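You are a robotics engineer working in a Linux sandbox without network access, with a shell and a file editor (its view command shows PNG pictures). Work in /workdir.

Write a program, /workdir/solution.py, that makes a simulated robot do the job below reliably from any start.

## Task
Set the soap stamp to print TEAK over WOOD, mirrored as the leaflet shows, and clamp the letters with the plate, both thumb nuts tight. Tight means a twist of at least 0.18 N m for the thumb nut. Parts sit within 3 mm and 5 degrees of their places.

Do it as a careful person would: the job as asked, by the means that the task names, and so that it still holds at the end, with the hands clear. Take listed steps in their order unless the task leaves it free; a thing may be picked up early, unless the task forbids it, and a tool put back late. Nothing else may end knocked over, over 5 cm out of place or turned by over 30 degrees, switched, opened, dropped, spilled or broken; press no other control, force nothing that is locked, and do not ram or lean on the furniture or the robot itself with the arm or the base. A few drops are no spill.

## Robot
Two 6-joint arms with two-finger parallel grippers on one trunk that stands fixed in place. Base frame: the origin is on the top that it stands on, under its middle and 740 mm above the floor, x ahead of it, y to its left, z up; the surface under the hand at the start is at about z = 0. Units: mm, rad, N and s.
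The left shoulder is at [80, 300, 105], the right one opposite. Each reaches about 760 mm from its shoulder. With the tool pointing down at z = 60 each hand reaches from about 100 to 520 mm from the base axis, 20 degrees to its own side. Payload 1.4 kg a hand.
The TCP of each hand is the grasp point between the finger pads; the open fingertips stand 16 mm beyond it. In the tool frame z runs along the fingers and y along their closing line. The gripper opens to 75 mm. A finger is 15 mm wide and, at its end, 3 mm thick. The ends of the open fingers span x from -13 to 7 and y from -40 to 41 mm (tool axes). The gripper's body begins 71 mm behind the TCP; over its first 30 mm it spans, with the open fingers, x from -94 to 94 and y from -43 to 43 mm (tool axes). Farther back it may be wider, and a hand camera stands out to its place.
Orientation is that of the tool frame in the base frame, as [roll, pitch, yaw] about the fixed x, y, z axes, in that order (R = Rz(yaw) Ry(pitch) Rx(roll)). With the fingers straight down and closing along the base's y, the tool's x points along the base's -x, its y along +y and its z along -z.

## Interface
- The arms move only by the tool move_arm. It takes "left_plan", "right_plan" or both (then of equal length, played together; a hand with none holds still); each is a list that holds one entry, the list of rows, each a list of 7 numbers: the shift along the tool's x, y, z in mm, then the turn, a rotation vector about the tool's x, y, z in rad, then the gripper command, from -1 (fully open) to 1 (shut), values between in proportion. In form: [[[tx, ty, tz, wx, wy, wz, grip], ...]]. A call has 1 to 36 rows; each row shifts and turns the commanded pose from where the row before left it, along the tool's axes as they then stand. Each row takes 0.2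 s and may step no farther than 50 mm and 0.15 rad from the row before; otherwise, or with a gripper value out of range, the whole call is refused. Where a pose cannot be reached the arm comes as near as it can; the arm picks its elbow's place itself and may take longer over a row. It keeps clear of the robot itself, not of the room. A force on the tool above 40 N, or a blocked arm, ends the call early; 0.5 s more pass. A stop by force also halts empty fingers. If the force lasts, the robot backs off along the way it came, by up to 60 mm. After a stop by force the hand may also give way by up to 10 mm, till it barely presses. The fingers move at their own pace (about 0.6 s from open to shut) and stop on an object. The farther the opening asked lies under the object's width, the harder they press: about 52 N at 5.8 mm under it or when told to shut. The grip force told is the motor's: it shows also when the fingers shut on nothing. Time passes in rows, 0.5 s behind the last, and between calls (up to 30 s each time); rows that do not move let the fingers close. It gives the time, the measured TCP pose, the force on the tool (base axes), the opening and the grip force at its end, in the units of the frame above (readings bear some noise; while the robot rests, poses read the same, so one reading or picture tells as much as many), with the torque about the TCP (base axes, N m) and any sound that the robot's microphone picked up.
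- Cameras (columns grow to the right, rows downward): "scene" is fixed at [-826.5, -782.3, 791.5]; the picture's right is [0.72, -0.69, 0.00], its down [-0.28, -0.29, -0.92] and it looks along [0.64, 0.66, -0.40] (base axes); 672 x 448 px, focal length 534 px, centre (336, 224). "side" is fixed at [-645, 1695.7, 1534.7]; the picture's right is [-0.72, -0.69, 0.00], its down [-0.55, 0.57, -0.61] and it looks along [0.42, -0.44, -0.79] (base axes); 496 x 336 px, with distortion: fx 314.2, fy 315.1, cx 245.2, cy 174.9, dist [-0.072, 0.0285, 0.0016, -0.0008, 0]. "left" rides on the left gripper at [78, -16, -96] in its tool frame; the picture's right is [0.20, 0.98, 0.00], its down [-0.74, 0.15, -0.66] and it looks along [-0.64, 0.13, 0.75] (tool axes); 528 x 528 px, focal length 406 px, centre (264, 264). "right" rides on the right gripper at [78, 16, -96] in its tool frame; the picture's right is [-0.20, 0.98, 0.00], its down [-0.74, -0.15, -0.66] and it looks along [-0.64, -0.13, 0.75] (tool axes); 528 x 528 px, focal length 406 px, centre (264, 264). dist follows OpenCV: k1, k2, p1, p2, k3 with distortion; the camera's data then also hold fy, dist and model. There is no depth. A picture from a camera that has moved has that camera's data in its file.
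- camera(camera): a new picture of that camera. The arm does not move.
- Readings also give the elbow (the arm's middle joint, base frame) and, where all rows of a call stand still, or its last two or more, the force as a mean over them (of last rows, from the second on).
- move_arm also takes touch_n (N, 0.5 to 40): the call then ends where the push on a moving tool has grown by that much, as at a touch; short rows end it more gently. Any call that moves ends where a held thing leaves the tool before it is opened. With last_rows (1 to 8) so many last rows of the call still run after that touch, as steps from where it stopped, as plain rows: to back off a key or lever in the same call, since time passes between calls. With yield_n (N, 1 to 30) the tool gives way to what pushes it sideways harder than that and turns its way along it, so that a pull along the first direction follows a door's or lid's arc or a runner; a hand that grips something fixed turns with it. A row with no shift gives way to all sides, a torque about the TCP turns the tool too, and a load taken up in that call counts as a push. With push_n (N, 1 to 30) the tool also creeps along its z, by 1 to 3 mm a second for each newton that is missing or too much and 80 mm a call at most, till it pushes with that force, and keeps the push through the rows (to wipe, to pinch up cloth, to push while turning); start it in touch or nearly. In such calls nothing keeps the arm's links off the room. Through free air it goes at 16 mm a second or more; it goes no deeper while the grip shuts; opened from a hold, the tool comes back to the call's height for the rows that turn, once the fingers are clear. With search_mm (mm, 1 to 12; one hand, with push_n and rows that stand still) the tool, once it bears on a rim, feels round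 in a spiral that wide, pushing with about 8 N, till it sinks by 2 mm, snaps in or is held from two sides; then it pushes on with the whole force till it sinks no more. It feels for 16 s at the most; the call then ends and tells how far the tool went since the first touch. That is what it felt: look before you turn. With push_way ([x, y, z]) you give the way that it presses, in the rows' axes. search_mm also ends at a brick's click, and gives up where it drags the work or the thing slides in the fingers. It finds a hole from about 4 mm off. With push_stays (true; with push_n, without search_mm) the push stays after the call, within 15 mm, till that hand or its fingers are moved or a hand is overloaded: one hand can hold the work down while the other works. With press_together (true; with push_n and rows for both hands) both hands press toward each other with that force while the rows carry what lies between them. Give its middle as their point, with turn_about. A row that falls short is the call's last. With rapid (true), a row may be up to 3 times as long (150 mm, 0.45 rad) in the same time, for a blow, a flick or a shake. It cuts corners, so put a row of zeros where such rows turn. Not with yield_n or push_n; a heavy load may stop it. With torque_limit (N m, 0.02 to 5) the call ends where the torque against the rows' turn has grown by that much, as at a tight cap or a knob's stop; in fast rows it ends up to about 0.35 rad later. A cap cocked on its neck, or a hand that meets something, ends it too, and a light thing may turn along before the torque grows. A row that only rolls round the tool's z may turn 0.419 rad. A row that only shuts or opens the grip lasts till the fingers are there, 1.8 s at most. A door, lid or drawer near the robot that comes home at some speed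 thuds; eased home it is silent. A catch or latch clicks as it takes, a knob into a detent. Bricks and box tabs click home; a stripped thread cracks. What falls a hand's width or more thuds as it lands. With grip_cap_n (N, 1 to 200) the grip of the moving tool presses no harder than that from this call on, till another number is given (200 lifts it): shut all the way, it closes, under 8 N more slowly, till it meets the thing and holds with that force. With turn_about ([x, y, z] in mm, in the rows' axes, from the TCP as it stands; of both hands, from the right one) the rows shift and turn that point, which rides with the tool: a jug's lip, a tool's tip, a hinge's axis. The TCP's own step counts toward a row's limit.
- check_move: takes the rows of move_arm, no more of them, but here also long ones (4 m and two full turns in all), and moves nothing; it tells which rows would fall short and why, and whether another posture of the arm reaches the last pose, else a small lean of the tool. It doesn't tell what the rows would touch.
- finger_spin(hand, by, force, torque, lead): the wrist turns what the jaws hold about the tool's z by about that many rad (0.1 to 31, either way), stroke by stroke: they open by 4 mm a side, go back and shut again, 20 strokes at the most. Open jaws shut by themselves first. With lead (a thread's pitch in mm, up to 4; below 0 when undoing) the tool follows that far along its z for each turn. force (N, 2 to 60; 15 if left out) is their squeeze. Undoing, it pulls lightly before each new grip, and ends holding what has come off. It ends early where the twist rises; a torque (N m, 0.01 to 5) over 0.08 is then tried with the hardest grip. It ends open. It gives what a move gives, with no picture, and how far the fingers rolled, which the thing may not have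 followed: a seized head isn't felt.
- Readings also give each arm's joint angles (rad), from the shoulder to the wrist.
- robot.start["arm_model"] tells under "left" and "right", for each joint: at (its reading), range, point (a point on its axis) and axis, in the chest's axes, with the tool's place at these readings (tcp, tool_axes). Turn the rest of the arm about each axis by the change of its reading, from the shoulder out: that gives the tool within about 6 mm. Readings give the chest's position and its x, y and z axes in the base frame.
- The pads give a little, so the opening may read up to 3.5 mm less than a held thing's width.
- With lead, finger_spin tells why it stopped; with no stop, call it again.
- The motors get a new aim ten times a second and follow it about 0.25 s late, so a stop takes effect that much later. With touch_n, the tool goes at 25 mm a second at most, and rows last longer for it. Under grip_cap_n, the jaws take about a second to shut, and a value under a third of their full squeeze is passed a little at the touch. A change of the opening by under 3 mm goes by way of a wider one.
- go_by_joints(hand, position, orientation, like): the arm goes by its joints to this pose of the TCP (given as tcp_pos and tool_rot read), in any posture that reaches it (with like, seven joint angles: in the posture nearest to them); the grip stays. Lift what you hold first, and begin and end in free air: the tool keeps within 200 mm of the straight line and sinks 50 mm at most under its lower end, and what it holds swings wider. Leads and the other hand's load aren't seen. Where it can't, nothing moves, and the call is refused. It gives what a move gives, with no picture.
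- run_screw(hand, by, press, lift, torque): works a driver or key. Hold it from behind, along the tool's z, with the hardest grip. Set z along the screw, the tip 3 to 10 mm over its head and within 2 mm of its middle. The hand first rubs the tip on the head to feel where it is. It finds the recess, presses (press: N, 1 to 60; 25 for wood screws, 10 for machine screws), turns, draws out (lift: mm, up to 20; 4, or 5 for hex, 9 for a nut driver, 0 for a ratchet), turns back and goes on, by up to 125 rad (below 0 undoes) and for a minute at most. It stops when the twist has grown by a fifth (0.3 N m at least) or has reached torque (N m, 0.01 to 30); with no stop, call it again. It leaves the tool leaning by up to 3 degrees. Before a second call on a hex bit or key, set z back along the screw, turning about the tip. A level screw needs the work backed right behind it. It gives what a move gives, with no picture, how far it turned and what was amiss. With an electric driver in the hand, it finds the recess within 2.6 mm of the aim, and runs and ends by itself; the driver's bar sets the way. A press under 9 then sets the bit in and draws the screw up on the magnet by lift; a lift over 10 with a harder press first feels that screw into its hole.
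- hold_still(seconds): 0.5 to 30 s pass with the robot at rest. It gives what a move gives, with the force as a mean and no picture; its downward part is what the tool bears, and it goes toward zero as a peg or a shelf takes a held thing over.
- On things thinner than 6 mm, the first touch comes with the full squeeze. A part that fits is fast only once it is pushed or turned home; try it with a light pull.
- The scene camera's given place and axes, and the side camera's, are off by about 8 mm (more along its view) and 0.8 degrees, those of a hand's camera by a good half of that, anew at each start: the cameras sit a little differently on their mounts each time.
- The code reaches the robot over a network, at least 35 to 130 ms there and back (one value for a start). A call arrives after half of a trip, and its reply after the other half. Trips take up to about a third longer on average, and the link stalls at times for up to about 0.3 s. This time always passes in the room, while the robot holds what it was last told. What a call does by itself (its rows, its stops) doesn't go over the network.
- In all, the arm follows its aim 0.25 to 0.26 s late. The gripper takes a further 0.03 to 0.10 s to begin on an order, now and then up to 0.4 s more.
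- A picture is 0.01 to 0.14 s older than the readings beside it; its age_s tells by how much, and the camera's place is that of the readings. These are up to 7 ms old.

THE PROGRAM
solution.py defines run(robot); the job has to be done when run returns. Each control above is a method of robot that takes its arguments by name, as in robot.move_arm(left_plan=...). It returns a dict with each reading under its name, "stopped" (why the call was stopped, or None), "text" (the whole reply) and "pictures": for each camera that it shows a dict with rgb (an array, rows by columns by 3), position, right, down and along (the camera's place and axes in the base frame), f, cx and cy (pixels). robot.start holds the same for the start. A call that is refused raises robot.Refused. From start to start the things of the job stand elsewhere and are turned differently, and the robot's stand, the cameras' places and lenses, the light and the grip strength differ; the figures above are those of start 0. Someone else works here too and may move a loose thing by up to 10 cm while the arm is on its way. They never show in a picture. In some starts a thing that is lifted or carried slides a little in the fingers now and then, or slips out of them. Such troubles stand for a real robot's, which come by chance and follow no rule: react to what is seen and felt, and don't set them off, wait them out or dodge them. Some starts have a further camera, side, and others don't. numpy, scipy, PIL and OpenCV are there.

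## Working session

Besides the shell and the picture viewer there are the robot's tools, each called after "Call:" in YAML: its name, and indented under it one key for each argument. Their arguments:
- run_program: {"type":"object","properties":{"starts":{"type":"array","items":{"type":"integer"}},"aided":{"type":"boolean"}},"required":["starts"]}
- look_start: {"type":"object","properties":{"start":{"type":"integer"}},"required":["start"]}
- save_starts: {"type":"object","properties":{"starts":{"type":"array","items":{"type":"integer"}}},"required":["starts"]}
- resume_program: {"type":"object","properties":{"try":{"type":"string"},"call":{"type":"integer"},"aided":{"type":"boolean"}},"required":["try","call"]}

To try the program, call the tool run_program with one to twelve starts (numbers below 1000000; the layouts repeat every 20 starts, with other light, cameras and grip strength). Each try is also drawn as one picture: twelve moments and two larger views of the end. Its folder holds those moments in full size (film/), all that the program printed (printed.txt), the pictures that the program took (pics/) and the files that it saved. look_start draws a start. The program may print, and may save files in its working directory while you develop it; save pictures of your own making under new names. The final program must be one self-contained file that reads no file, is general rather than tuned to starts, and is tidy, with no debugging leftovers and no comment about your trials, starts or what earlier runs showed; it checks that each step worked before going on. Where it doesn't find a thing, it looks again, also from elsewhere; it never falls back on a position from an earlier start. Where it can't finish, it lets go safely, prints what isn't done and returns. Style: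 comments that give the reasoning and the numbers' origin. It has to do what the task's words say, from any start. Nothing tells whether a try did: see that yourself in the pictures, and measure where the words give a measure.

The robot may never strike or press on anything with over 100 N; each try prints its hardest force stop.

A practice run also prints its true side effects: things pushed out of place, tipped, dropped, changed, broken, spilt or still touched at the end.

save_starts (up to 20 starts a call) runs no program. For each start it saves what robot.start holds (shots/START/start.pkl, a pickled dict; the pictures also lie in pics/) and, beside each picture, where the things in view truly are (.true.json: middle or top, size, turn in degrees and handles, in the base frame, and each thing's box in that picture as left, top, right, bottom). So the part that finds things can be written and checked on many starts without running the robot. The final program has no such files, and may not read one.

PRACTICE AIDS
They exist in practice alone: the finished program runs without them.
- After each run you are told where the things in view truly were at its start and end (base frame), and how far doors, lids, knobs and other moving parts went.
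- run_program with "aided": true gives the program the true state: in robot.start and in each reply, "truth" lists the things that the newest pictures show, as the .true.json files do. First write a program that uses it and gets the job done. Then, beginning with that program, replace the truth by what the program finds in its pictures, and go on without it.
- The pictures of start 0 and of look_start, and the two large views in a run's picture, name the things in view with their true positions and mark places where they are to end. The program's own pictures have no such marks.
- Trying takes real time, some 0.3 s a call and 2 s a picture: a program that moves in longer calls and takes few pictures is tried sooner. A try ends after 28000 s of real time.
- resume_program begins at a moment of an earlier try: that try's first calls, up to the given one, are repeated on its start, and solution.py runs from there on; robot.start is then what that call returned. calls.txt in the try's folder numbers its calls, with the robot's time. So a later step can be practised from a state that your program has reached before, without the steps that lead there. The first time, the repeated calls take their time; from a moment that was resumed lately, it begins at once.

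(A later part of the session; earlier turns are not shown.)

```bash
cd /workdir && for s in 23 30; do echo == $s; tail -8 runs/017_start$s/log.txt | cut -c1-250; done; echo == 20; grep -v "fit calib" runs/017_start20/log.txt | cut -c1-200 | head -70
```

```text
== 23
[c33 p17 t46]   fit calib 1.00 204 [0. 0. 0.] [0. 0. 0.]
[c35 p18 t50]   fit calib 0.98 262 [0. 0. 0.] [0. 0. 0.]
[c37 p19 t55]   fit calib 0.97 192 [0. 0. 0.] [0. 0. 0.]
[c39 p20 t58]   fit calib 0.97 189 [0. 0. 0.] [0. 0. 0.]
[c41 p21 t63]   fit calib 0.97 195 [0. 0. 0.] [0. 0. 0.]
[c42 p21 t65] END real 73 cpu 3
== 30
[c27 p14 t37]   LAG left [-7.68 -6.06  4.97] [-0.39  1.33  0.63] [-2.4 -5.9 -0.1]
[c29 p15 t40] move_arm stop: None | the left forearm leant on something, up to 16 N
[c33 p17 t47]   fit calib 0.97 220 [0. 0. 0.] [0. 0. 0.]
[c35 p18 t54]   fit calib 0.96 201 [0. 0. 0.] [0. 0. 0.]
[c37 p19 t58]   fit calib 0.98 195 [0. 0. 0.] [0. 0. 0.]
[c39 p20 t62]   fit calib 0.88 235 [0. 0. 0.] [0. 0. 0.]
[c41 p21 t66]   fit calib 0.98 195 [0. 0. 0.] [0. 0. 0.]
[c42 p21 t69] END real 79 cpu 3
== 20
[c52 p26 t95] calib rms 0.84 [393.41 -25.98] -89.7 [-0.1  0.1  0.4 -0.2 -2.   1.9 -0.1 -2.1 -2.9 -0.4 -0.4 -0.2] [-0.1  1.2 -0.6  1.1 -0.2 -2.3  0.1  2.1 -3.7  0.2 -0.9  0.2]
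[c52 p26 t95]   steel None 0.00 w0.0 [278. -27.  22.] yaw -90 tilt 0 | true  pl d=[ 0.  -0.  -0.5] yaw -90.0 tilt 0
[c52 p26 t95]   brass N 2.49 w4.6 [ 447. -301.   26.] yaw 90 tilt 1 | true  n  d=[-2.4 -0.1  0. ] yaw -90.0 tilt 0
[c52 p26 t95]   brass A 3.05 w4.2 [ 419. -380.   23.] yaw -78 tilt 1 | true  a  d=[-0.5 -1.1 -3.3] yaw -78.0 tilt 0
[c52 p26 t95]   brass D 2.02 w4.3 [ 302. -218.   24.] yaw 122 tilt 0 | true  d  d=[-1.9  0.8 -1.8] yaw 122.0 tilt 0
[c52 p26 t95]   brass T 2.96 w4.0 [ 342. -274.   24.] yaw 32 tilt 0 | true  t  d=[-1.5  0.7 -2.4] yaw 33.0 tilt 0
[c52 p26 t95]   brass K 4.31 w5.4 [332. -53.  25.] yaw -49 tilt 1 | true  k  d=[-0.2  0.6 -1.1] yaw -48.0 tilt 0
[c52 p26 t95]   red None 0.00 w3.6 [ 287. -260.   17.] yaw -2 tilt 1 | true nut d=[-1.8  0.6 -0. ] yaw -5.0 tilt 0
[c52 p26 t95]   brass O 0.53 w4.4 [ 230. -157.   25.] yaw 85 tilt 0 | true  o  d=[-1.8  0.5 -1.2] yaw 84.0 tilt 0
[c52 p26 t95]   brass None 0.00 w2.9 [163.   4.   6.] yaw -11 tilt 97 | true  e  d=[ 1.4  1.3 -2.7] yaw -94.0 tilt 97
[c52 p26 t95]   brass W 2.76 w3.8 [259. 125.  25.] yaw 79 tilt 1 | true  w  d=[-0.8  1.4 -0.9] yaw 81.0 tilt 0
[c52 p26 t95]   brass I 1.17 w4.5 [383. 250.  25.] yaw 90 tilt 0 | true  i  d=[ 1.1  1.4 -1.2] yaw 90.0 tilt 0
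[c52 p26 t95]   brass L 2.36 w4.0 [449. 195.  23.] yaw -91 tilt 0 | true  l  d=[ 1.7  1.1 -2.6] yaw -90.0 tilt 0
[c52 p26 t95]   brass O 0.70 w3.3 [448. 316.  23.] yaw 145 tilt 1 | true  o  d=[ 1.8  0.9 -2.7] yaw 144.0 tilt 0
[c52 p26 t95]   red None 0.00 w2.7 [338. 154.  18.] yaw -8 tilt 1 | true nut d=[-2.1  1.5  0.8] yaw -12.0 tilt 0
[c52 p26 t95] STATE survey at call 52
[c52 p26 t95] PLAN brass T 2.96 w4.0 [ 342. -274.   24.] yaw 32 tilt 0 | true  t  d=[-1.5  0.7 -2.4] yaw 33.0 tilt 0
[c52 p26 t95]      right direct grip [ 1.6  0.  36. ] z [-0.28  0.   -0.96] joints [ 12.  29.  92.  74.  97. -22.] cpu 16
[c54 p27 t111]   take T 3.83 w5.5 [-2.58 -1.2   1.08] [-0.09  1.14 -0.42] | true  t  d=[-2.9 -1.5 -1.4] yaw 33.0 tilt 0
[c56 p28 t113]   take T 4.41 w5.2 [-2.08 -1.46  0.26] [ 0.34  1.04 -0.04] | true  t  d=[-2.2 -1.6 -2.2] yaw 33.0 tilt 0
[c58 p28 t116]   grip w 13.3 miss [ 0.2  -0.35  0.76] [-0.07  0.01 -0.01] f [-1.   0.4 -0.1]
[c60 p29 t118]   fit hold 0.78 36 [ 0.   -0.47  0.51] [-0.15 -0.04  0.11]
[c62 p30 t125]   fit hold 0.98 48 [-0.03  0.11  0.53] [ 0.77 -0.01  1.15]
[c62 p30 t125]   fit holder 0.80 150 [-0.9  -0.96  0.15] [-0.05  0.35  0.02]
[c63 p30 t126]     over [4.6  3.48 2.48] f [-1.29  1.71 -0.41]
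[c64 p30 t128]     touch [ 2.28  4.17 -2.95] f [-0.32  1.5   4.2 ]
[c65 p30 t130]     slid [ 0.71  0.03 -4.59] f [ 1.99 -1.01  0.81]
[c66 p30 t137]     down [ 0.33  0.17 -9.22] f [2.86 1.08 7.32]
[c71 p31 t142]   fit holder 1.00 141 [ 0.38  0.15 -1.05] [ 0.32 -0.25 -0.  ]
[c74 p32 t146]   fit holder 1.00 159 [-0.07  0.41 -0.93] [-0.    0.13 -0.  ]
[c77 p33 t155]   fit holder 0.87 146 [ 0.05 -0.17 -0.84] [ 0.2  -0.47 -0.15]
[c80 p34 t166]   fit holder 0.98 205 [ 0.12 -0.17  0.1 ] [ 0.19 -0.27  0.11]
[c82 p35 t170]   fit holder 0.87 139 [ 0.91  1.51 -0.45] [ 0.07 -0.07 -0.21]
[c82 p35 t170]    letter T 0.95 0.95
[c90 p38 t192] PLAN brass L 0.08 w2.6 [162.   5.   7.] yaw 9 tilt 97 | true  e  d=[ 1.2  1.7 -2.1] yaw -94.0 tilt 97
[c90 p38 t192]      right relay grip [-16.3   0.   22.6] z [ 0.94 -0.    0.34] joints [ 59.  22. 105.  58.  79.  60.] cpu 20
[c92 p39 t197] SETBACK it is not where it was
[c117 p49 t271] PLAN brass A 0.04 w3.0 [163.   2.   6.] yaw -73 tilt 91 | true  e  d=[ 1.5 -0.4 -3. ] yaw -94.0 tilt 97
[c117 p49 t271]      right relay grip [-16.3   0.   22.4] z [0.99 0.   0.1 ] joints [ 78.  15. 110.  56.  86. -96.] cpu 28
[c120 p50 t284]   take L 0.01 w3.1 [ 4.89 -1.2   9.28] [ 64.82 -75.25 -68.75] | true  e  d=[ 8.5 -1.2  8.3] yaw -94.0 tilt 97
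[c120 p50 t284] SETBACK it lies otherwise than it seemed to
[c250 p106 t629] move_arm stop: None | left hand out of reach, approached as far as the arm can: row 11 (row 11: the arm would meet the robot's body; short by 5.0 mm and 0.0 rad)
[c250 p106 t629]   LAG left [11.47  2.4   8.81] [ 0.44  0.3  -0.94] [ 0.2 -0.6  0.1]
[c251 p106 t631] move_arm stop: None | left hand out of reach, approached as far as the arm can: row 3 (row 3: the arm would meet the robot's body; short by 1.0 mm and 0.052 rad)
[c251 p106 t631]   LAG left [-32.23  17.99   8.14] [ 17.33 -14.74 -65.03] [0.  0.3 0. ]
[c252 p106 t632] move_arm stop: None | left hand out of reach, approached as far as the arm can: row 3 (row 3: the arm would meet the robot's body; short by 4.0 mm and 0.052 rad)
[c252 p106 t632]   LAG left [ 27.56 -13.5   15.45] [-13.57  -9.58  31.34] [-0.3  0.3  0.2]
[c263 p111 t660] END real 603 cpu 55
```

```bash
cd /workdir && for s in 22 24 31 28 29; do echo == $s; grep -E "SETBACK|letter |STATE|seated|END|stop:" runs/017_start$s/log.txt | cut -c1-150 | awk '{printf "%s ; ", $0} END{print ""}' | sed 's/  */ /g' | cut -c1-3500; done
```

```text
== 22
[c52 p26 t95] STATE survey at call 52 ; [c71 p31 t146] letter T 0.94 0.94 ; [c136 p51 t279] letter E 0.68 0.7 ; [c156 p56 t318] letter A 0.79 0.79 ; [c192 p66 t384] letter K 0.8 0.8 ; [c258 p75 t556] letter W 0.94 0.94 ; [c278 p80 t594] letter O 0.87 0.87 ; [c297 p85 t625] letter O 0.83 0.83 ; [c327 p91 t692] letter D 0.83 0.83 ; [c327 p91 t692] STATE letters at call 327 ; [c330 p92 t696] letter T 0.95 0.95 ; [c330 p92 t696] letter E 0.87 0.87 ; [c330 p92 t696] letter A 0.95 0.95 ; [c330 p92 t696] letter K 0.94 0.94 ; [c330 p92 t696] letter D 0.93 0.93 ; [c334 p93 t710] letter W 0.9 0.9 ; [c334 p93 t710] letter O 0.84 0.85 ; [c340 p95 t729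] letter O 0.9 0.91 ; [c367 p104 t762] SETBACK the thing is not seen in the fingers ; [c371 p104 t772] END real 855 cpu 41 ; 
== 24
[c53 p26 t93] STATE survey at call 53 ; [c88 p35 t171] letter T 0.92 0.92 ; [c98 p39 t185] SETBACK it has slid too far in the fingers ; [c123 p45 t226] letter E 0.67 0.67 ; [c158 p54 t289] letter A 0.79 0.79 ; [c177 p59 t320] letter K 0.81 0.81 ; [c196 p64 t352] letter W 0.73 0.73 ; [c215 p69 t382] letter O 0.76 0.76 ; [c260 p77 t491] letter O 0.71 0.73 ; [c279 p82 t524] letter D 0.72 0.72 ; [c279 p82 t524] STATE letters at call 279 ; [c282 p83 t529] letter A 0.95 0.95 ; [c282 p83 t529] letter K 0.95 0.95 ; [c285 p84 t540] letter T 0.94 0.94 ; [c285 p84 t540] letter E 0.85 0.85 ; [c285 p84 t540] letter W 0.89 0.89 ; [c288 p85 t549] letter D 0.93 0.93 ; [c448 p147 t961] END real 939 cpu 59 ; 
== 31
[c53 p26 t100] STATE survey at call 53 ; [c87 p35 t175] letter T 0.87 0.87 ; [c101 p39 t200] SETBACK that pose is out of reach ; [c131 p47 t261] letter E 0.73 0.73 ; [c167 p56 t332] letter A 0.76 0.76 ; [c174 p59 t349] SETBACK it is not where it was ; [c209 p69 t405] letter K 0.77 0.77 ; [c231 p74 t451] letter W 0.94 0.94 ; [c264 p81 t526] letter O 0.79 0.79 ; [c277 p86 t552] SETBACK it is not where it was ; [c321 p96 t645] letter O 0.76 0.77 ; [c340 p101 t677] letter D 0.76 0.76 ; [c340 p101 t677] STATE letters at call 340 ; [c347 p103 t695] letter A 0.95 0.95 ; [c347 p103 t695] letter K 0.94 0.94 ; [c347 p103 t695] letter D 0.91 0.91 ; [c350 p104 t704] letter T 0.95 0.95 ; [c350 p104 t704] letter E 0.9 0.9 ; [c350 p104 t704] letter W 0.93 0.93 ; [c401 p123 t862] move_arm stop: None | left hand out of reach, approached as far as the arm can: row 9 (row 9: the arm would meet the robot's body; sh ; [c499 p164 t1102] END real 1070 cpu 62 ; 
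== 28
[c52 p26 t98] STATE survey at call 52 ; [c72 p31 t154] letter T 0.93 0.93 ; [c108 p41 t215] letter E 0.66 0.7 ; [c143 p50 t285] letter A 0.79 0.79 ; [c163 p55 t324] letter K 0.77 0.77 ; [c171 p58 t347] SETBACK no hand can take it ; [c173 p59 t351] SETBACK no hand can take it ; [c176 p60 t361] SETBACK there is no free way ; [c179 p61 t365] SETBACK no hand can take it ; [c181 p62 t370] SETBACK no hand can take it ; [c183 p63 t374] SETBACK no hand can take it ; [c185 p64 t381] SETBACK no hand can take it ; [c187 p65 t385] SETBACK no hand can take it ; [c188 p65 t390] END real 431 cpu 33 ; 
== 29
[c53 p26 t98] STATE survey at call 53 ; [c56 p27 t115] move_arm stop: None | right hand out of reach, approached as far as the arm can: row 3 (row 3: the arm would meet the robot's body; sho ; [c56 p27 t115] SETBACK the arm does not get there ; [c86 p33 t180] letter T 0.93 0.93 ; [c215 p86 t504] END real 494 cpu 41 ; 
```

```bash
cd /workdir; wc -l src/*.py; cat build.sh; cat src/a_math.py src/b_shapes.py
```

```text
    84 src/a_math.py
   129 src/b_shapes.py
   248 src/c_vision.py
    45 src/d_kin.py
   203 src/e_finding.py
   230 src/f_bench.py
   237 src/g_arm.py
   212 src/h_plan.py
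   329 src/i_job.py
   382 src/j_steps.py
  2099 total
#!/bin/bash
# ./build.sh dev|final
cd /workdir
if [ "$1" = final ]; then cat src/[a-z]_*.py | grep -v '#DBG' > solution.py; else cat src/[a-z]_*.py dev/hook.py $2 > solution.py; fi
python3 -c "
import time;t=time.time()
import solution;print('built',round(time.time()-t,1),'s')"
import contextlib
import itertools

import cv2
import numpy as np
from scipy.optimize import least_squares
from scipy.spatial import ConvexHull
from scipy.spatial.transform import Rotation

DEG = np.pi / 180
X, Y, Z = np.eye(3)


# ----------------------------------------------------------------------------------------------
# Poses: 4 x 4 matrices, in mm and rad
# ----------------------------------------------------------------------------------------------

def turn(vector):
    return cv2.Rodrigues(np.array(vector, float))[0]


def turn_vector(matrix):
    return Rotation.from_matrix(matrix[:3, :3]).as_rotvec()


def pose(position=(0, 0, 0), rotation=np.eye(3)):
    result = np.eye(4)
    result[:3, :3], result[:3, 3] = rotation, position
    return result


def inverse(frame):
    return pose(-frame[:3, :3].T @ frame[:3, 3], frame[:3, :3].T)


def apply(frame, points):
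    return np.asarray(points) @ frame[:3, :3].T + frame[:3, 3]


def nudged(frame, step):
    """The frame shifted by step[:3] and turned by step[3:], both in its own axes."""
    return frame @ pose(step[:3], turn(step[3:]))


def difference(frame, other):
    """The step that nudges frame into other."""
    between = inverse(frame) @ other
    return np.r_[between[:3, 3], turn_vector(between)]


def shifted(frame, offset):
    return pose(frame[:3, 3] + offset, frame[:3, :3])


def lying_flat(x, y, z, yaw):
    return pose((x, y, z), turn(yaw * Z))


def spun(frame, angle):
    return frame @ pose(rotation=turn(angle * Z))


def ramp(value, low, high):
    """0 at low, 1 at high and beyond."""
    return np.clip((value - low) / (high - low), 0, 1)


def yaw_of(frame):
    return np.arctan2(frame[1, 0], frame[0, 0])


def unit(vector):
    return vector / np.maximum(np.linalg.norm(vector, axis=-1, keepdims=True), 1e-9)


def norm(vector):
    return float(np.linalg.norm(vector))


def weights(*spreads):
    """Information matrix of independent errors with these standard deviations."""
    return np.diag(1 / np.square(np.array(spreads, float)))


# ----------------------------------------------------------------------------------------------
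# The parts. All sizes were measured in hand-camera pictures.
# The holder's frame lies in the middle of its top face: x to the reader's right, y towards the
# leaflet. A block's frame lies in the middle of its sole, y towards the top of its letter. The
# frames of the plate and of a nut lie in the middle of the underside.
# ----------------------------------------------------------------------------------------------

BOARD_TOP, BOARD_SIZE, BOARD_Y = 9.0, (850.0, 300.0), -30.0
HOLDER_TOP, HOLDER_SIZE = 24.2, (184.0, 72.0, 15.2)
POCKET_SIZE, POCKET_DEPTH, PITCH, ROW_Y = (15.8, 20.8), 7.0, 18.0, 17.0
STUD_X, STUD_TOP = 74.0, 15.0
BODY, BODY_TOP, FOOT, FOOT_TOP, LETTER_TOP = 15.0, 32.0, 20.0, 7.0, 34.5
PLATE_SIZE, WINDOW_SIZE, HOLE = (180.0, 58.0, 5.0), (71.8, 16.6), 7.3
PLATE_SEAT = 1.0        # the plate lies on the blocks' feet
RESTS_X, RESTS_Y, RESTS_TOP = 54.0, -115.0, 19.0
NUT_RADIUS, NUT_HEIGHT, COLLAR_RADIUS, COLLAR_HEIGHT, BORE = 14.0, 16.0, 8.0, 5.0, 6.0
FLAT, NUT_WIDTH = 30 * DEG, 27.0        # a nut's wheel has twelve flats
NUT_OPENING = 36.0      # the fingers pass round the wheel, and clear of the letters
TIGHT = 0.35            # N m: twice what is asked, since torques are only reckoned from the motors
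THREAD = 1.0            # mm a turn: the studs are M6
NUT_TURNS = 6 * 2 * np.pi               # a nut slips 3 mm onto its stud, and is then 6 mm over the plate
LEAFLET_Y, LEAFLET_WIDTH, LEAFLET_HEIGHT, LEAFLET_LEAN = 138.0, 420.0, 265.0, 25 * DEG

# Mirrored, each word runs from right to left, and the first word lies in the far row. This is
# also the order of the leaflet's steps.
SLOTS = [(letter, (1.5 - place) * PITCH, row * ROW_Y)
         for word, row in (("TEAK", 1), ("WOOD", -1)) for place, letter in enumerate(word)]

OUTLINE, RIM = range(2)             # kinds of edge: convex, or round an opening


def rectangle(x, y, width, depth):
    return [(x + i * width / 2, y + j * depth / 2) for i, j in ((-1, -1), (1, -1), (1, 1), (-1, 1))]


def polygon(x, y, radius, corners):
    angles = np.arange(corners) * 2 * np.pi / corners
    return np.c_[x + radius * np.cos(angles), y + radius * np.sin(angles)]


class Shape:
    """A part made of upright prisms, with points along its edges for matching it to pictures."""

    def __init__(self, colour, prisms, openings=(), step=2.0, unseen=()):
        self.colour = colour
        self.solids = [np.array([(*corner, z) for z in (low, high) for corner in outline])
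                       for outline, low, high in prisms]
        self.planes = [np.unique(ConvexHull(solid).equations.round(5), axis=0)
                       for solid in self.solids]
        self.corners = np.vstack([*self.solids, *unseen])
        self.middle = (self.corners.min(0) + self.corners.max(0)) / 2
        rows = []
        for outline, low, high in prisms:
            rows += self._ring(outline, high, Z, OUTLINE, step) + self._ring(outline, low, -Z, OUTLINE, step)
            normals = self._normals(outline)
            for i, corner in enumerate(outline):
                rows += self._line((*corner, low), (*corner, high), normals[i - 1], normals[i], OUTLINE, step)
        for outline, z in openings:
            rows += self._ring(outline, z, Z, RIM, step)
        self.edges = np.array(rows)
        # Where one prism stands on another, the edges between them are no part of the outline.
        below = self.edges[:, :3] + 0.2 * self.edges[:, 6:9] - 0.2 * self.edges[:, 9:12]
        self.edges = self.edges[~self.contains(below) | (self.edges[:, 12] == RIM)]

    @staticmethod
    def _normals(outline):
        along = unit(np.roll(outline, -1, 0) - np.array(outline))
        return np.c_[along[:, 1], -along[:, 0], np.zeros(len(along))]

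    def _ring(self, outline, z, face, kind, step):
        walls = self._normals(outline) * (-1 if kind == RIM else 1)
        return [row for i, wall in enumerate(walls) for row in self._line(
            (*outline[i], z), (*outline[(i + 1) % len(walls)], z), face, wall, kind, step)]

    @staticmethod
    def _line(start, end, face, other_face, kind, step):
        """Rows of point, direction, the normals of both faces and kind; none right at a corner."""
        start, end = np.array(start, float), np.array(end, float)
        length = norm(end - start)
        count, spare = max(1, round(length / step)), min(0.6, 0.2 * length)
        places = spare + (np.arange(count) + 0.5) / count * (length - 2 * spare)
        return [np.r_[start + unit(end - start) * place, unit(end - start), face, other_face, kind]
                for place in places]

    def contains(self, points):
        return np.any([(points @ p[:, :3].T + p[:, 3] < 0).all(1) for p in self.planes], axis=0)

    def meets(self, eye, points, beyond=False):
        """Whether the rays from the eye enter the part before these points (or at all)."""
        hit = np.zeros(len(points), bool)
        for planes in self.planes:
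            start = planes[:, :3] @ eye + planes[:, 3] + 0.05
            rate = (points - eye) @ planes[:, :3].T
            crossing = -start / np.where(np.abs(rate) < 1e-9, 1e-9, rate)
            enters = np.where(rate < 0, crossing, 0).max(1)
            leaves = np.where(rate >= 0, crossing, np.inf).min(1)
            hit |= (enters < leaves) & (beyond | (enters < 0.997))
        return hit


def holder_shape():
    length, depth, height = HOLDER_SIZE
    shape = Shape("blue", [(rectangle(0, 0, length, depth), -height, 0)],
                  [(rectangle(x, y, *POCKET_SIZE), 0) for _, x, y in SLOTS], step=3.5)
    # Wooden stops hide the middle of each side up to 8.5 mm under the top face.
    edges = shape.edges
    behind_stop = (edges[:, 8] < -0.5) & ((np.abs(edges[:, 0]) < 54) | (np.abs(edges[:, 1]) < 23))
    edges[behind_stop, :3] += 0.5 * edges[behind_stop, 9:12] + (height - 8.5) * Z
    return shape


def plate_shape():
    length, depth, height = PLATE_SIZE
    openings = [(outline, height) for side in (-1, 1) for outline in (
        rectangle(0, side * ROW_Y, *WINDOW_SIZE), polygon(side * STUD_X, 0, HOLE / 2, 12))]
    return Shape("steel", [(rectangle(0, 0, length, depth), 0, height)], openings, step=3.0)


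HOLDER = holder_shape()
PLATE = plate_shape()
# Its rounded edges make a block look 0.6 mm slimmer than it is.
BLOCK = Shape("brass", [(rectangle(0, 0, BODY - 0.6, FOOT - 0.6), 0.2, FOOT_TOP),
                        (rectangle(0, 0, BODY - 0.6, BODY - 0.6), FOOT_TOP, BODY_TOP)], step=1.6)
# A nut is a red wheel on a steel collar, which the wheel hides from above.
NUT = Shape("red", [(polygon(0, 0, NUT_RADIUS, 12), COLLAR_HEIGHT, NUT_HEIGHT)],
            [(polygon(0, 0, BORE / 2, 12), NUT_HEIGHT)], step=2.4,
            unseen=[np.c_[polygon(0, 0, COLLAR_RADIUS, 8), np.zeros(8)]])
```

```bash
cd /workdir; cat src/c_vision.py src/d_kin.py
```

```text
# ----------------------------------------------------------------------------------------------
# Pictures
# ----------------------------------------------------------------------------------------------

# The left hand is the mirror image of the right one.
HANDED = {"left": -1, "right": 1}
MOUNT = {side: pose((78.3, 16.2 * sign, -96.2), Rotation.from_matrix(
    [[-0.2029 * sign, -0.7384, -0.6432], [0.9792, -0.1528 * sign, -0.1335 * sign],
     [0.0, -0.6569, 0.7540]]).as_matrix()) for side, sign in HANDED.items()}
FULL_OPENING = 75.0

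# The outline of a finger as the hand's camera sees it, as (tool x, outwards from the pad, tool z):
# tip, outside of the tip, knee, root, and both ends of the pad's far edge. First the finger on
# the camera's side, then the other.
FINGER_OUTLINES = np.array([
    [(5.1, 0, 16), (6.5, 1.8, 13.9), (6.5, 6.6, -13.1), (6.6, 19.9, -45.1), (-15.5, 0, 14.3), (-41.9, 0, -37.6)],
    [(5.0, 0, 16), (7.4, 1.3, 13.2), (7.5, 5.9, -13.7), (8.0, 18.7, -45.5), (-8.7, 0, 13.2), (-45.0, 0, -36.8)]])
# Cross-sections of a finger: tool z, far edge, near edge, thickness.
FINGER_SECTIONS = np.array([(16, -7, 5.5, 1.5), (13, -9.5, 7, 2.2), (-13, -28, 7, 6.6),
                            (-45, -51, 7.5, 20), (-71, -69, 7.5, 22)])


def finger_corners(opening, sign, sections):
    return np.array([(x, sign * (opening / 2 + outwards), z) for z, far, near, thick in sections
                     for x in (far, near) for outwards in (0, thick)])


class Shot:
    """One picture of a hand camera, with where that camera stood."""

    def __init__(self, picture, side, opening, white):
        self.side, self.opening = side, opening
        self.focal = picture["f"]
        self.centre = np.array([picture["cx"], picture["cy"]]) - 0.5     # pixels count from 0
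        axes = np.array([picture["right"], picture["down"], picture["along"]]).T
        self.reading = pose(picture["position"], Rotation.from_matrix(axes).as_matrix())
        self.camera = self.reading              # in the base frame; calibration improves on it
        self.hand = inverse(MOUNT[side])        # the tool's frame in the camera's
        self.raw = np.asarray(picture["rgb"])
        self.size = np.array(self.raw.shape[1::-1])
        self.balance(white)

    def balance(self, white):
        """Takes out the colour cast. The materials are told apart by hue, as shadows are deep."""
        self.rgb = cv2.GaussianBlur(self.raw * np.float32(white.mean() / white), (0, 0), 0.6)

    def channel(self, colour, rgb=None):
        red, green, blue = np.moveaxis(self.rgb if rgb is None else rgb, -1, 0)
        excess = {"blue": lambda: blue - red,
                  "red": lambda: red - np.maximum(green, blue),
                  "steel": lambda: red + blue - 2 * green,
                  # Wood is as yellow as brass, but redder.
                  "brass": lambda: np.minimum(red, green) - blue - 0.5 * np.maximum(red - green, 0)}
        return excess[colour]() / (red + green + blue + 15)

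    def project(self, frame, points):
        """Pixels of points that are given in a frame, itself given in the camera's."""
        seen = apply(frame, points)
        return seen[..., :2] / np.maximum(seen[..., 2:], 1) * self.focal + self.centre

    def seen_from_here(self, frame):
        return inverse(self.camera) @ frame

    def pixel_of(self, point):
        return self.project(inverse(self.camera), point)

    def point_at(self, pixels, height):
        """Where the rays through these pixels come down to that height."""
        flat = (np.asarray(pixels, float) - self.centre) / self.focal
        rays = np.concatenate([flat, np.ones_like(flat[..., :1])], -1) @ self.camera[:3, :3].T
        return self.camera[:3, 3] + rays * (height - self.camera[2, 3]) / np.minimum(rays[..., 2:], -1e-3)

    def paint(self, mask, frame, solids, value=1, corner=(0, 0)):
        for solid in solids:
            if apply(frame, solid)[:, 2].min() > 5:
                pixels = np.round((self.project(frame, solid) - corner) * 16).astype(np.int32)
                cv2.fillConvexPoly(mask, cv2.convexHull(pixels), value, shift=4)
        return mask

    def blank(self):
        return np.zeros(self.raw.shape[:2], np.uint8)

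    def finger_mask(self):
        solids = [finger_corners(self.opening, sign, FINGER_SECTIONS[i:i + 2])
                  for sign in (-1, 1) for i in range(len(FINGER_SECTIONS) - 1)]
        return self.paint(self.blank(), self.hand, solids)

    def cover(self, things, border):
        """Mask of these things (frame in the camera's, shape), widened by a border in pixels."""
        mask = self.blank()
        for frame, shape in things:
            self.paint(mask, frame, shape.solids)
        return cv2.dilate(mask, np.ones((border, border), np.uint8))

    def open_view(self, things=(), border=3):
        """Pixels that neither the hand nor these things cover."""
        mask = self.finger_mask() | self.cover(things, border)
        self.paint(mask, self.hand, [np.array(list(itertools.product((-50, 9), (-70, 70), (-56, -110))), float)])
        mask[:2] = mask[-2:] = mask[:, :2] = mask[:, -2:] = 1
        return cv2.dilate(mask, np.ones((5, 5), np.uint8)) == 0

    @staticmethod
    def well_inside(view):
        return cv2.erode(np.uint8(view), np.ones((31, 31), np.uint8), borderValue=0) > 0

    def look_up(self, mask, pixels):
        column, row = np.clip(np.round(pixels), 0, self.size - 1).astype(int).T
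        return mask[row, column]

    def across(self, pixels, normals, offsets):
        """Colours along each normal, averaged over a little of the edge."""
        along = np.c_[normals[:, 1], -normals[:, 0]]
        total = 0
        for aside in (-1.2, 0, 1.2):
            at = np.float32((pixels + aside * along)[:, None] + offsets[:, None] * normals[:, None])
            total = total + cv2.remap(self.rgb, at[..., 0], at[..., 1], cv2.INTER_LINEAR,
                                      borderMode=cv2.BORDER_REPLICATE)
        return total / 3

    def normals(self, frame, points, directions, outwards):
        pixels = self.project(frame, points)
        along = unit(self.project(frame, points + 0.1 * directions) - pixels)
        normals = np.c_[-along[:, 1], along[:, 0]]
        leaving = ((self.project(frame, points + 0.1 * outwards) - pixels) * normals).sum(1)
        return pixels, normals * np.where(leaving < 0, -1, 1)[:, None]


def strongest(evidence, sharpness, offsets, reach):
    """For each row, the offset of the best peak of evidence, set finely by the peak of sharpness."""
    peaks = np.zeros(evidence.shape, bool)
    peaks[:, 2:-2] = (evidence[:, 2:-2] >= evidence[:, 1:-3]) & (evidence[:, 2:-2] > evidence[:, 3:-1])
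    worth = np.where(peaks & (evidence > 1), np.sqrt(np.abs(evidence)), 0) * np.exp(-0.5 * (offsets / reach) ** 2)
    close = np.abs(np.arange(len(offsets)) - worth.argmax(1)[:, None]) <= 2
    best = np.clip(np.where(close, sharpness, -np.inf).argmax(1), 1, len(offsets) - 2)
    before, at, after = (sharpness[np.arange(len(best)), best + i] for i in (-1, 0, 1))
    fine = np.clip(0.25 * (before - after) / np.minimum(before - 2 * at + after, -1e-6), -0.25, 0.25)
    return offsets[best] + fine, worth.max(1) > 0


def match_edges(shot, shape, frame, view, reach, folds):
    """Finds the shape's visible edges within reach pixels of where the frame puts them."""
    points, directions, face, other, kind = np.split(shape.edges, [3, 6, 9, 12], axis=1)
    eye = inverse(frame)[:3, 3]
    facing, other_facing = ((unit(eye - points) * normal).sum(1) for normal in (face, other))
    rim = kind[:, 0] == RIM
    outline = (facing * other_facing < 0) & (~rim | (facing > 0) & (shape.colour != "blue"))
    fold = (facing > 0.06) & (other_facing > 0.06)
    outwards = np.where(outline[:, None], face + other, other)
    if len(shape.solids) > 1:       # an outline in front of the part itself has no change of hue
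        on_itself = outline & shape.meets(eye, points + 0.4 * outwards, beyond=True)
        hidden = shape.meets(eye, points)
        outline, fold = outline & ~on_itself & ~hidden, fold & ~hidden
    wanted = (outline & (folds | ~rim) | fold & folds) & shot.look_up(view, shot.project(frame, points))
    if wanted.sum() < 8:
        return None
    points, outline, rim = points[wanted], outline[wanted, None], rim[wanted, None]
    pixels, normals = shot.normals(frame, points, directions[wanted], outwards[wanted])
    offsets = np.arange(-reach - 2, reach + 2.01, 0.5)
    colours = shot.across(pixels, normals, offsets)
    hue = shot.channel(shape.colour, colours)
    change = colours[:, 2:] - colours[:, :-2]
    brightness = colours.mean(2)[:, 1:-1] + 12
    # The wall of an opening is darker than the face round it. 1 is what stands out of the grain.
    sharpness = np.where(rim, -change.mean(2), np.linalg.norm(change, axis=2) / np.sqrt(3))
    evidence = np.where(outline & ~rim, (hue[:, :-2] - hue[:, 2:]) / 0.02, sharpness / brightness / 0.04)
    found_at, found = strongest(evidence, sharpness, offsets[1:-1], reach)
    return points[found], (pixels + normals * found_at[:, None])[found], normals[found], len(points)


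class Fit:
    """A frame in the camera's frame, with how well the picture bears it out."""

    def __init__(self, frame, information, matched, expected):
        self.frame, self.information, self.matched = frame, information, matched
        self.share = matched / max(expected, 1)


def align(shot, matcher, frame, guess, trust, stages):
    """Moves the frame till its edges lie on those that the matcher finds, drawn towards the guess."""
    for reach, folds in stages:
        matches = matcher(frame, reach, folds)
        if matches is None or len(matches[0]) < 6:
            return Fit(guess, np.zeros((6, 6)), 0, 1)
        points, pixels, normals, expected = matches
        spread = max(0.5, reach / 4)
        for _ in range(3):
            misses = ((pixels - shot.project(frame, points)) * normals).sum(1)
            seen = apply(frame, points)
            slope = np.c_[normals, -(normals * seen[:, :2]).sum(1) / seen[:, 2]] * shot.focal / seen[:, 2:]
            slope = slope @ frame[:3, :3]
            slopes = np.c_[slope, np.cross(points, slope)]
            # Neighbours on an edge err alike, so each counts for a quarter; outliers for less.
            weight = 0.25 / (spread ** 2 + misses ** 2)
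            information = (slopes.T * weight) @ slopes
            frame = nudged(frame, np.linalg.solve(
                information + trust, slopes.T @ (weight * misses) + trust @ difference(frame, guess)))
    return Fit(frame, information, int((np.abs(misses) < 0.9).sum()), expected)


def fit_shape(shot, shape, guess, trust, reach, view=None, restarts=0):
    """Fits a shape from a guess that is within about reach pixels; poor fits are tried anew."""
    view = shot.open_view() if view is None else view

    def matcher(frame, within, folds):
        return match_edges(shot, shape, frame, view, within, folds)

    coarse = [(r, False) for r in (35, 25, 14, 8, 5) if r <= reach]
    fine = [(3, True), (2, True), (2, True)]
    best = align(shot, matcher, guess, guess, trust, coarse + [(4, True)] * (reach >= 4) + fine)
    scatter = np.linalg.cholesky(np.linalg.inv(trust + weights(2, 2, 1.5, *[1.5 / np.ptp(shape.corners)] * 3)))
    dice = np.random.default_rng(0)
    for _ in range(restarts):
        if best.share > 0.85:
            break
        again = align(shot, matcher, nudged(best.frame, scatter @ dice.normal(size=6)), guess, trust,
                      [(7, True), (5, True)] + fine)
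        best = again if again.matched > best.matched else best
    return best


def fit_fingers(shots):
    """The tool's frame in the camera's, from the outline of the open fingers in these shots."""
    first = shots[0]
    rows = []
    for outline, sign in zip(FINGER_OUTLINES, HANDED[first.side] * np.array([1, -1])):
        corners = (outline + (0, first.opening / 2, 0)) * (1, sign, 1)
        lines = [(0, 1, 2, Z), (1, 2, 8, Y), (2, 3, 8, Y), (4, 5, 12, -X - Y)]
        for start, end, count, outwards in lines + [(0, 4, 3, Z - Y)] * int(sign != HANDED[first.side]):
            along = corners[end] - corners[start]
            for share in (np.arange(count) + 1) / (count + 1) * (0.65 if end == 3 else 1):
                rows.append(np.r_[corners[start] + share * along, unit(along), outwards * (1, sign, 1)])
    points, directions, outwards = np.split(np.array(rows), 3, axis=1)

    def matcher(frame, reach, _):
        # The fingers are darker than the ground, and they alone stand still from shot to shot.
        pixels, normals = first.normals(frame, points, directions, outwards)
        offsets = np.arange(-reach - 2, reach + 2.01, 0.5)
        grey = np.percentile([shot.across(pixels, normals, offsets).mean(2) for shot in shots], 70, axis=0)
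        rise = grey[:, 2:] - grey[:, :-2]
        found_at, found = strongest(rise / 3, rise, offsets[1:-1], reach)
        return points[found], (pixels + normals * found_at[:, None])[found], normals[found], len(points)

    # The mount is off by about 5 mm but only 0.3 degrees an axis.
    guess = inverse(MOUNT[first.side])
    return align(first, matcher, guess, guess, weights(6, 6, 8, 0.002, 0.002, 0.002),
                 [(reach, False) for reach in (50, 35, 20, 10, 5, 3, 2)])


# ----------------------------------------------------------------------------------------------
# The arms' geometry, from robot.start["arm_model"] taken back to zero angles
# ----------------------------------------------------------------------------------------------

BASE = {side: np.array([60.0, -300.0 * sign, 105.0]) for side, sign in HANDED.items()}
SHOULDER, UPPER_ARM, FOREARM, WRIST_DROP = 20.0, 264.0, np.array([245.0, 0, 60.0]), 74.0
WRIST_TO_TCP = np.array([44.0, 0, 166.3])
LOWEST = np.array([-2.583, -1.536, 0.45, -1.536, 0.035, -2.059])      # at 0.24 the elbow is straight
HIGHEST = np.array([3.019, 2.059, 3.054, 1.536, 3.107, 2.059])
DOWN = np.diag([-1.0, 1.0, -1.0])       # fingers down, the camera looking along the base's x


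def forward(side, joints):
    sign = HANDED[side]
    swing, shoulder, elbow, bend, lean, roll = joints
    pitch = turn((shoulder + elbow + bend - np.pi) * Y)
    wrist = (SHOULDER * X + turn(shoulder * Y) @ (UPPER_ARM * Z)
             + turn((shoulder + elbow - np.pi / 2) * Y) @ FOREARM - pitch @ (WRIST_DROP * Z))
    tool = pitch @ turn(-sign * (lean - np.pi / 2) * X) @ turn(-sign * roll * Z) @ DOWN
    return pose(BASE[side], turn(sign * swing * Z)) @ pose(wrist + tool @ WRIST_TO_TCP, tool)


def corner_angle(side, other_side, opposite):
    return np.arccos(np.clip((side ** 2 + other_side ** 2 - opposite ** 2) / (2 * side * other_side), -1, 1))


def backward(side, tool):
    """Joint angles for a tool pose, or for an array of them. Out of reach, the elbow is past its limit."""
    sign = HANDED[side]
    wrist = tool[..., :3, 3] - tool[..., :3, :3] @ WRIST_TO_TCP - BASE[side]
    swing = np.arctan2(wrist[..., 1], wrist[..., 0])
    axes = tool[..., :3, :3] @ DOWN
    cos, sin = np.cos(swing)[..., None], np.sin(swing)[..., None]
    ahead, across = cos * axes[..., 0, :] + sin * axes[..., 1, :], cos * axes[..., 1, :] - sin * axes[..., 0, :]
    pitch = np.arctan2(ahead[..., 2], axes[..., 2, 2])
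    lean, roll = -np.arcsin(np.clip(across[..., 2], -1, 1)), np.arctan2(across[..., 0], across[..., 1])
    out = np.hypot(wrist[..., 0], wrist[..., 1]) - SHOULDER + WRIST_DROP * np.sin(pitch)
    up = wrist[..., 2] + WRIST_DROP * np.cos(pitch)
    span, forearm = np.hypot(out, up), norm(FOREARM)
    shoulder = np.arctan2(out, up) - corner_angle(UPPER_ARM, span, forearm)
    elbow = np.pi - corner_angle(UPPER_ARM, forearm, span) + np.arctan2(FOREARM[2], FOREARM[0])
    return np.stack([sign * swing, shoulder, elbow, pitch + np.pi - shoulder - elbow,
                     np.pi / 2 - sign * lean, -sign * roll], -1)
```

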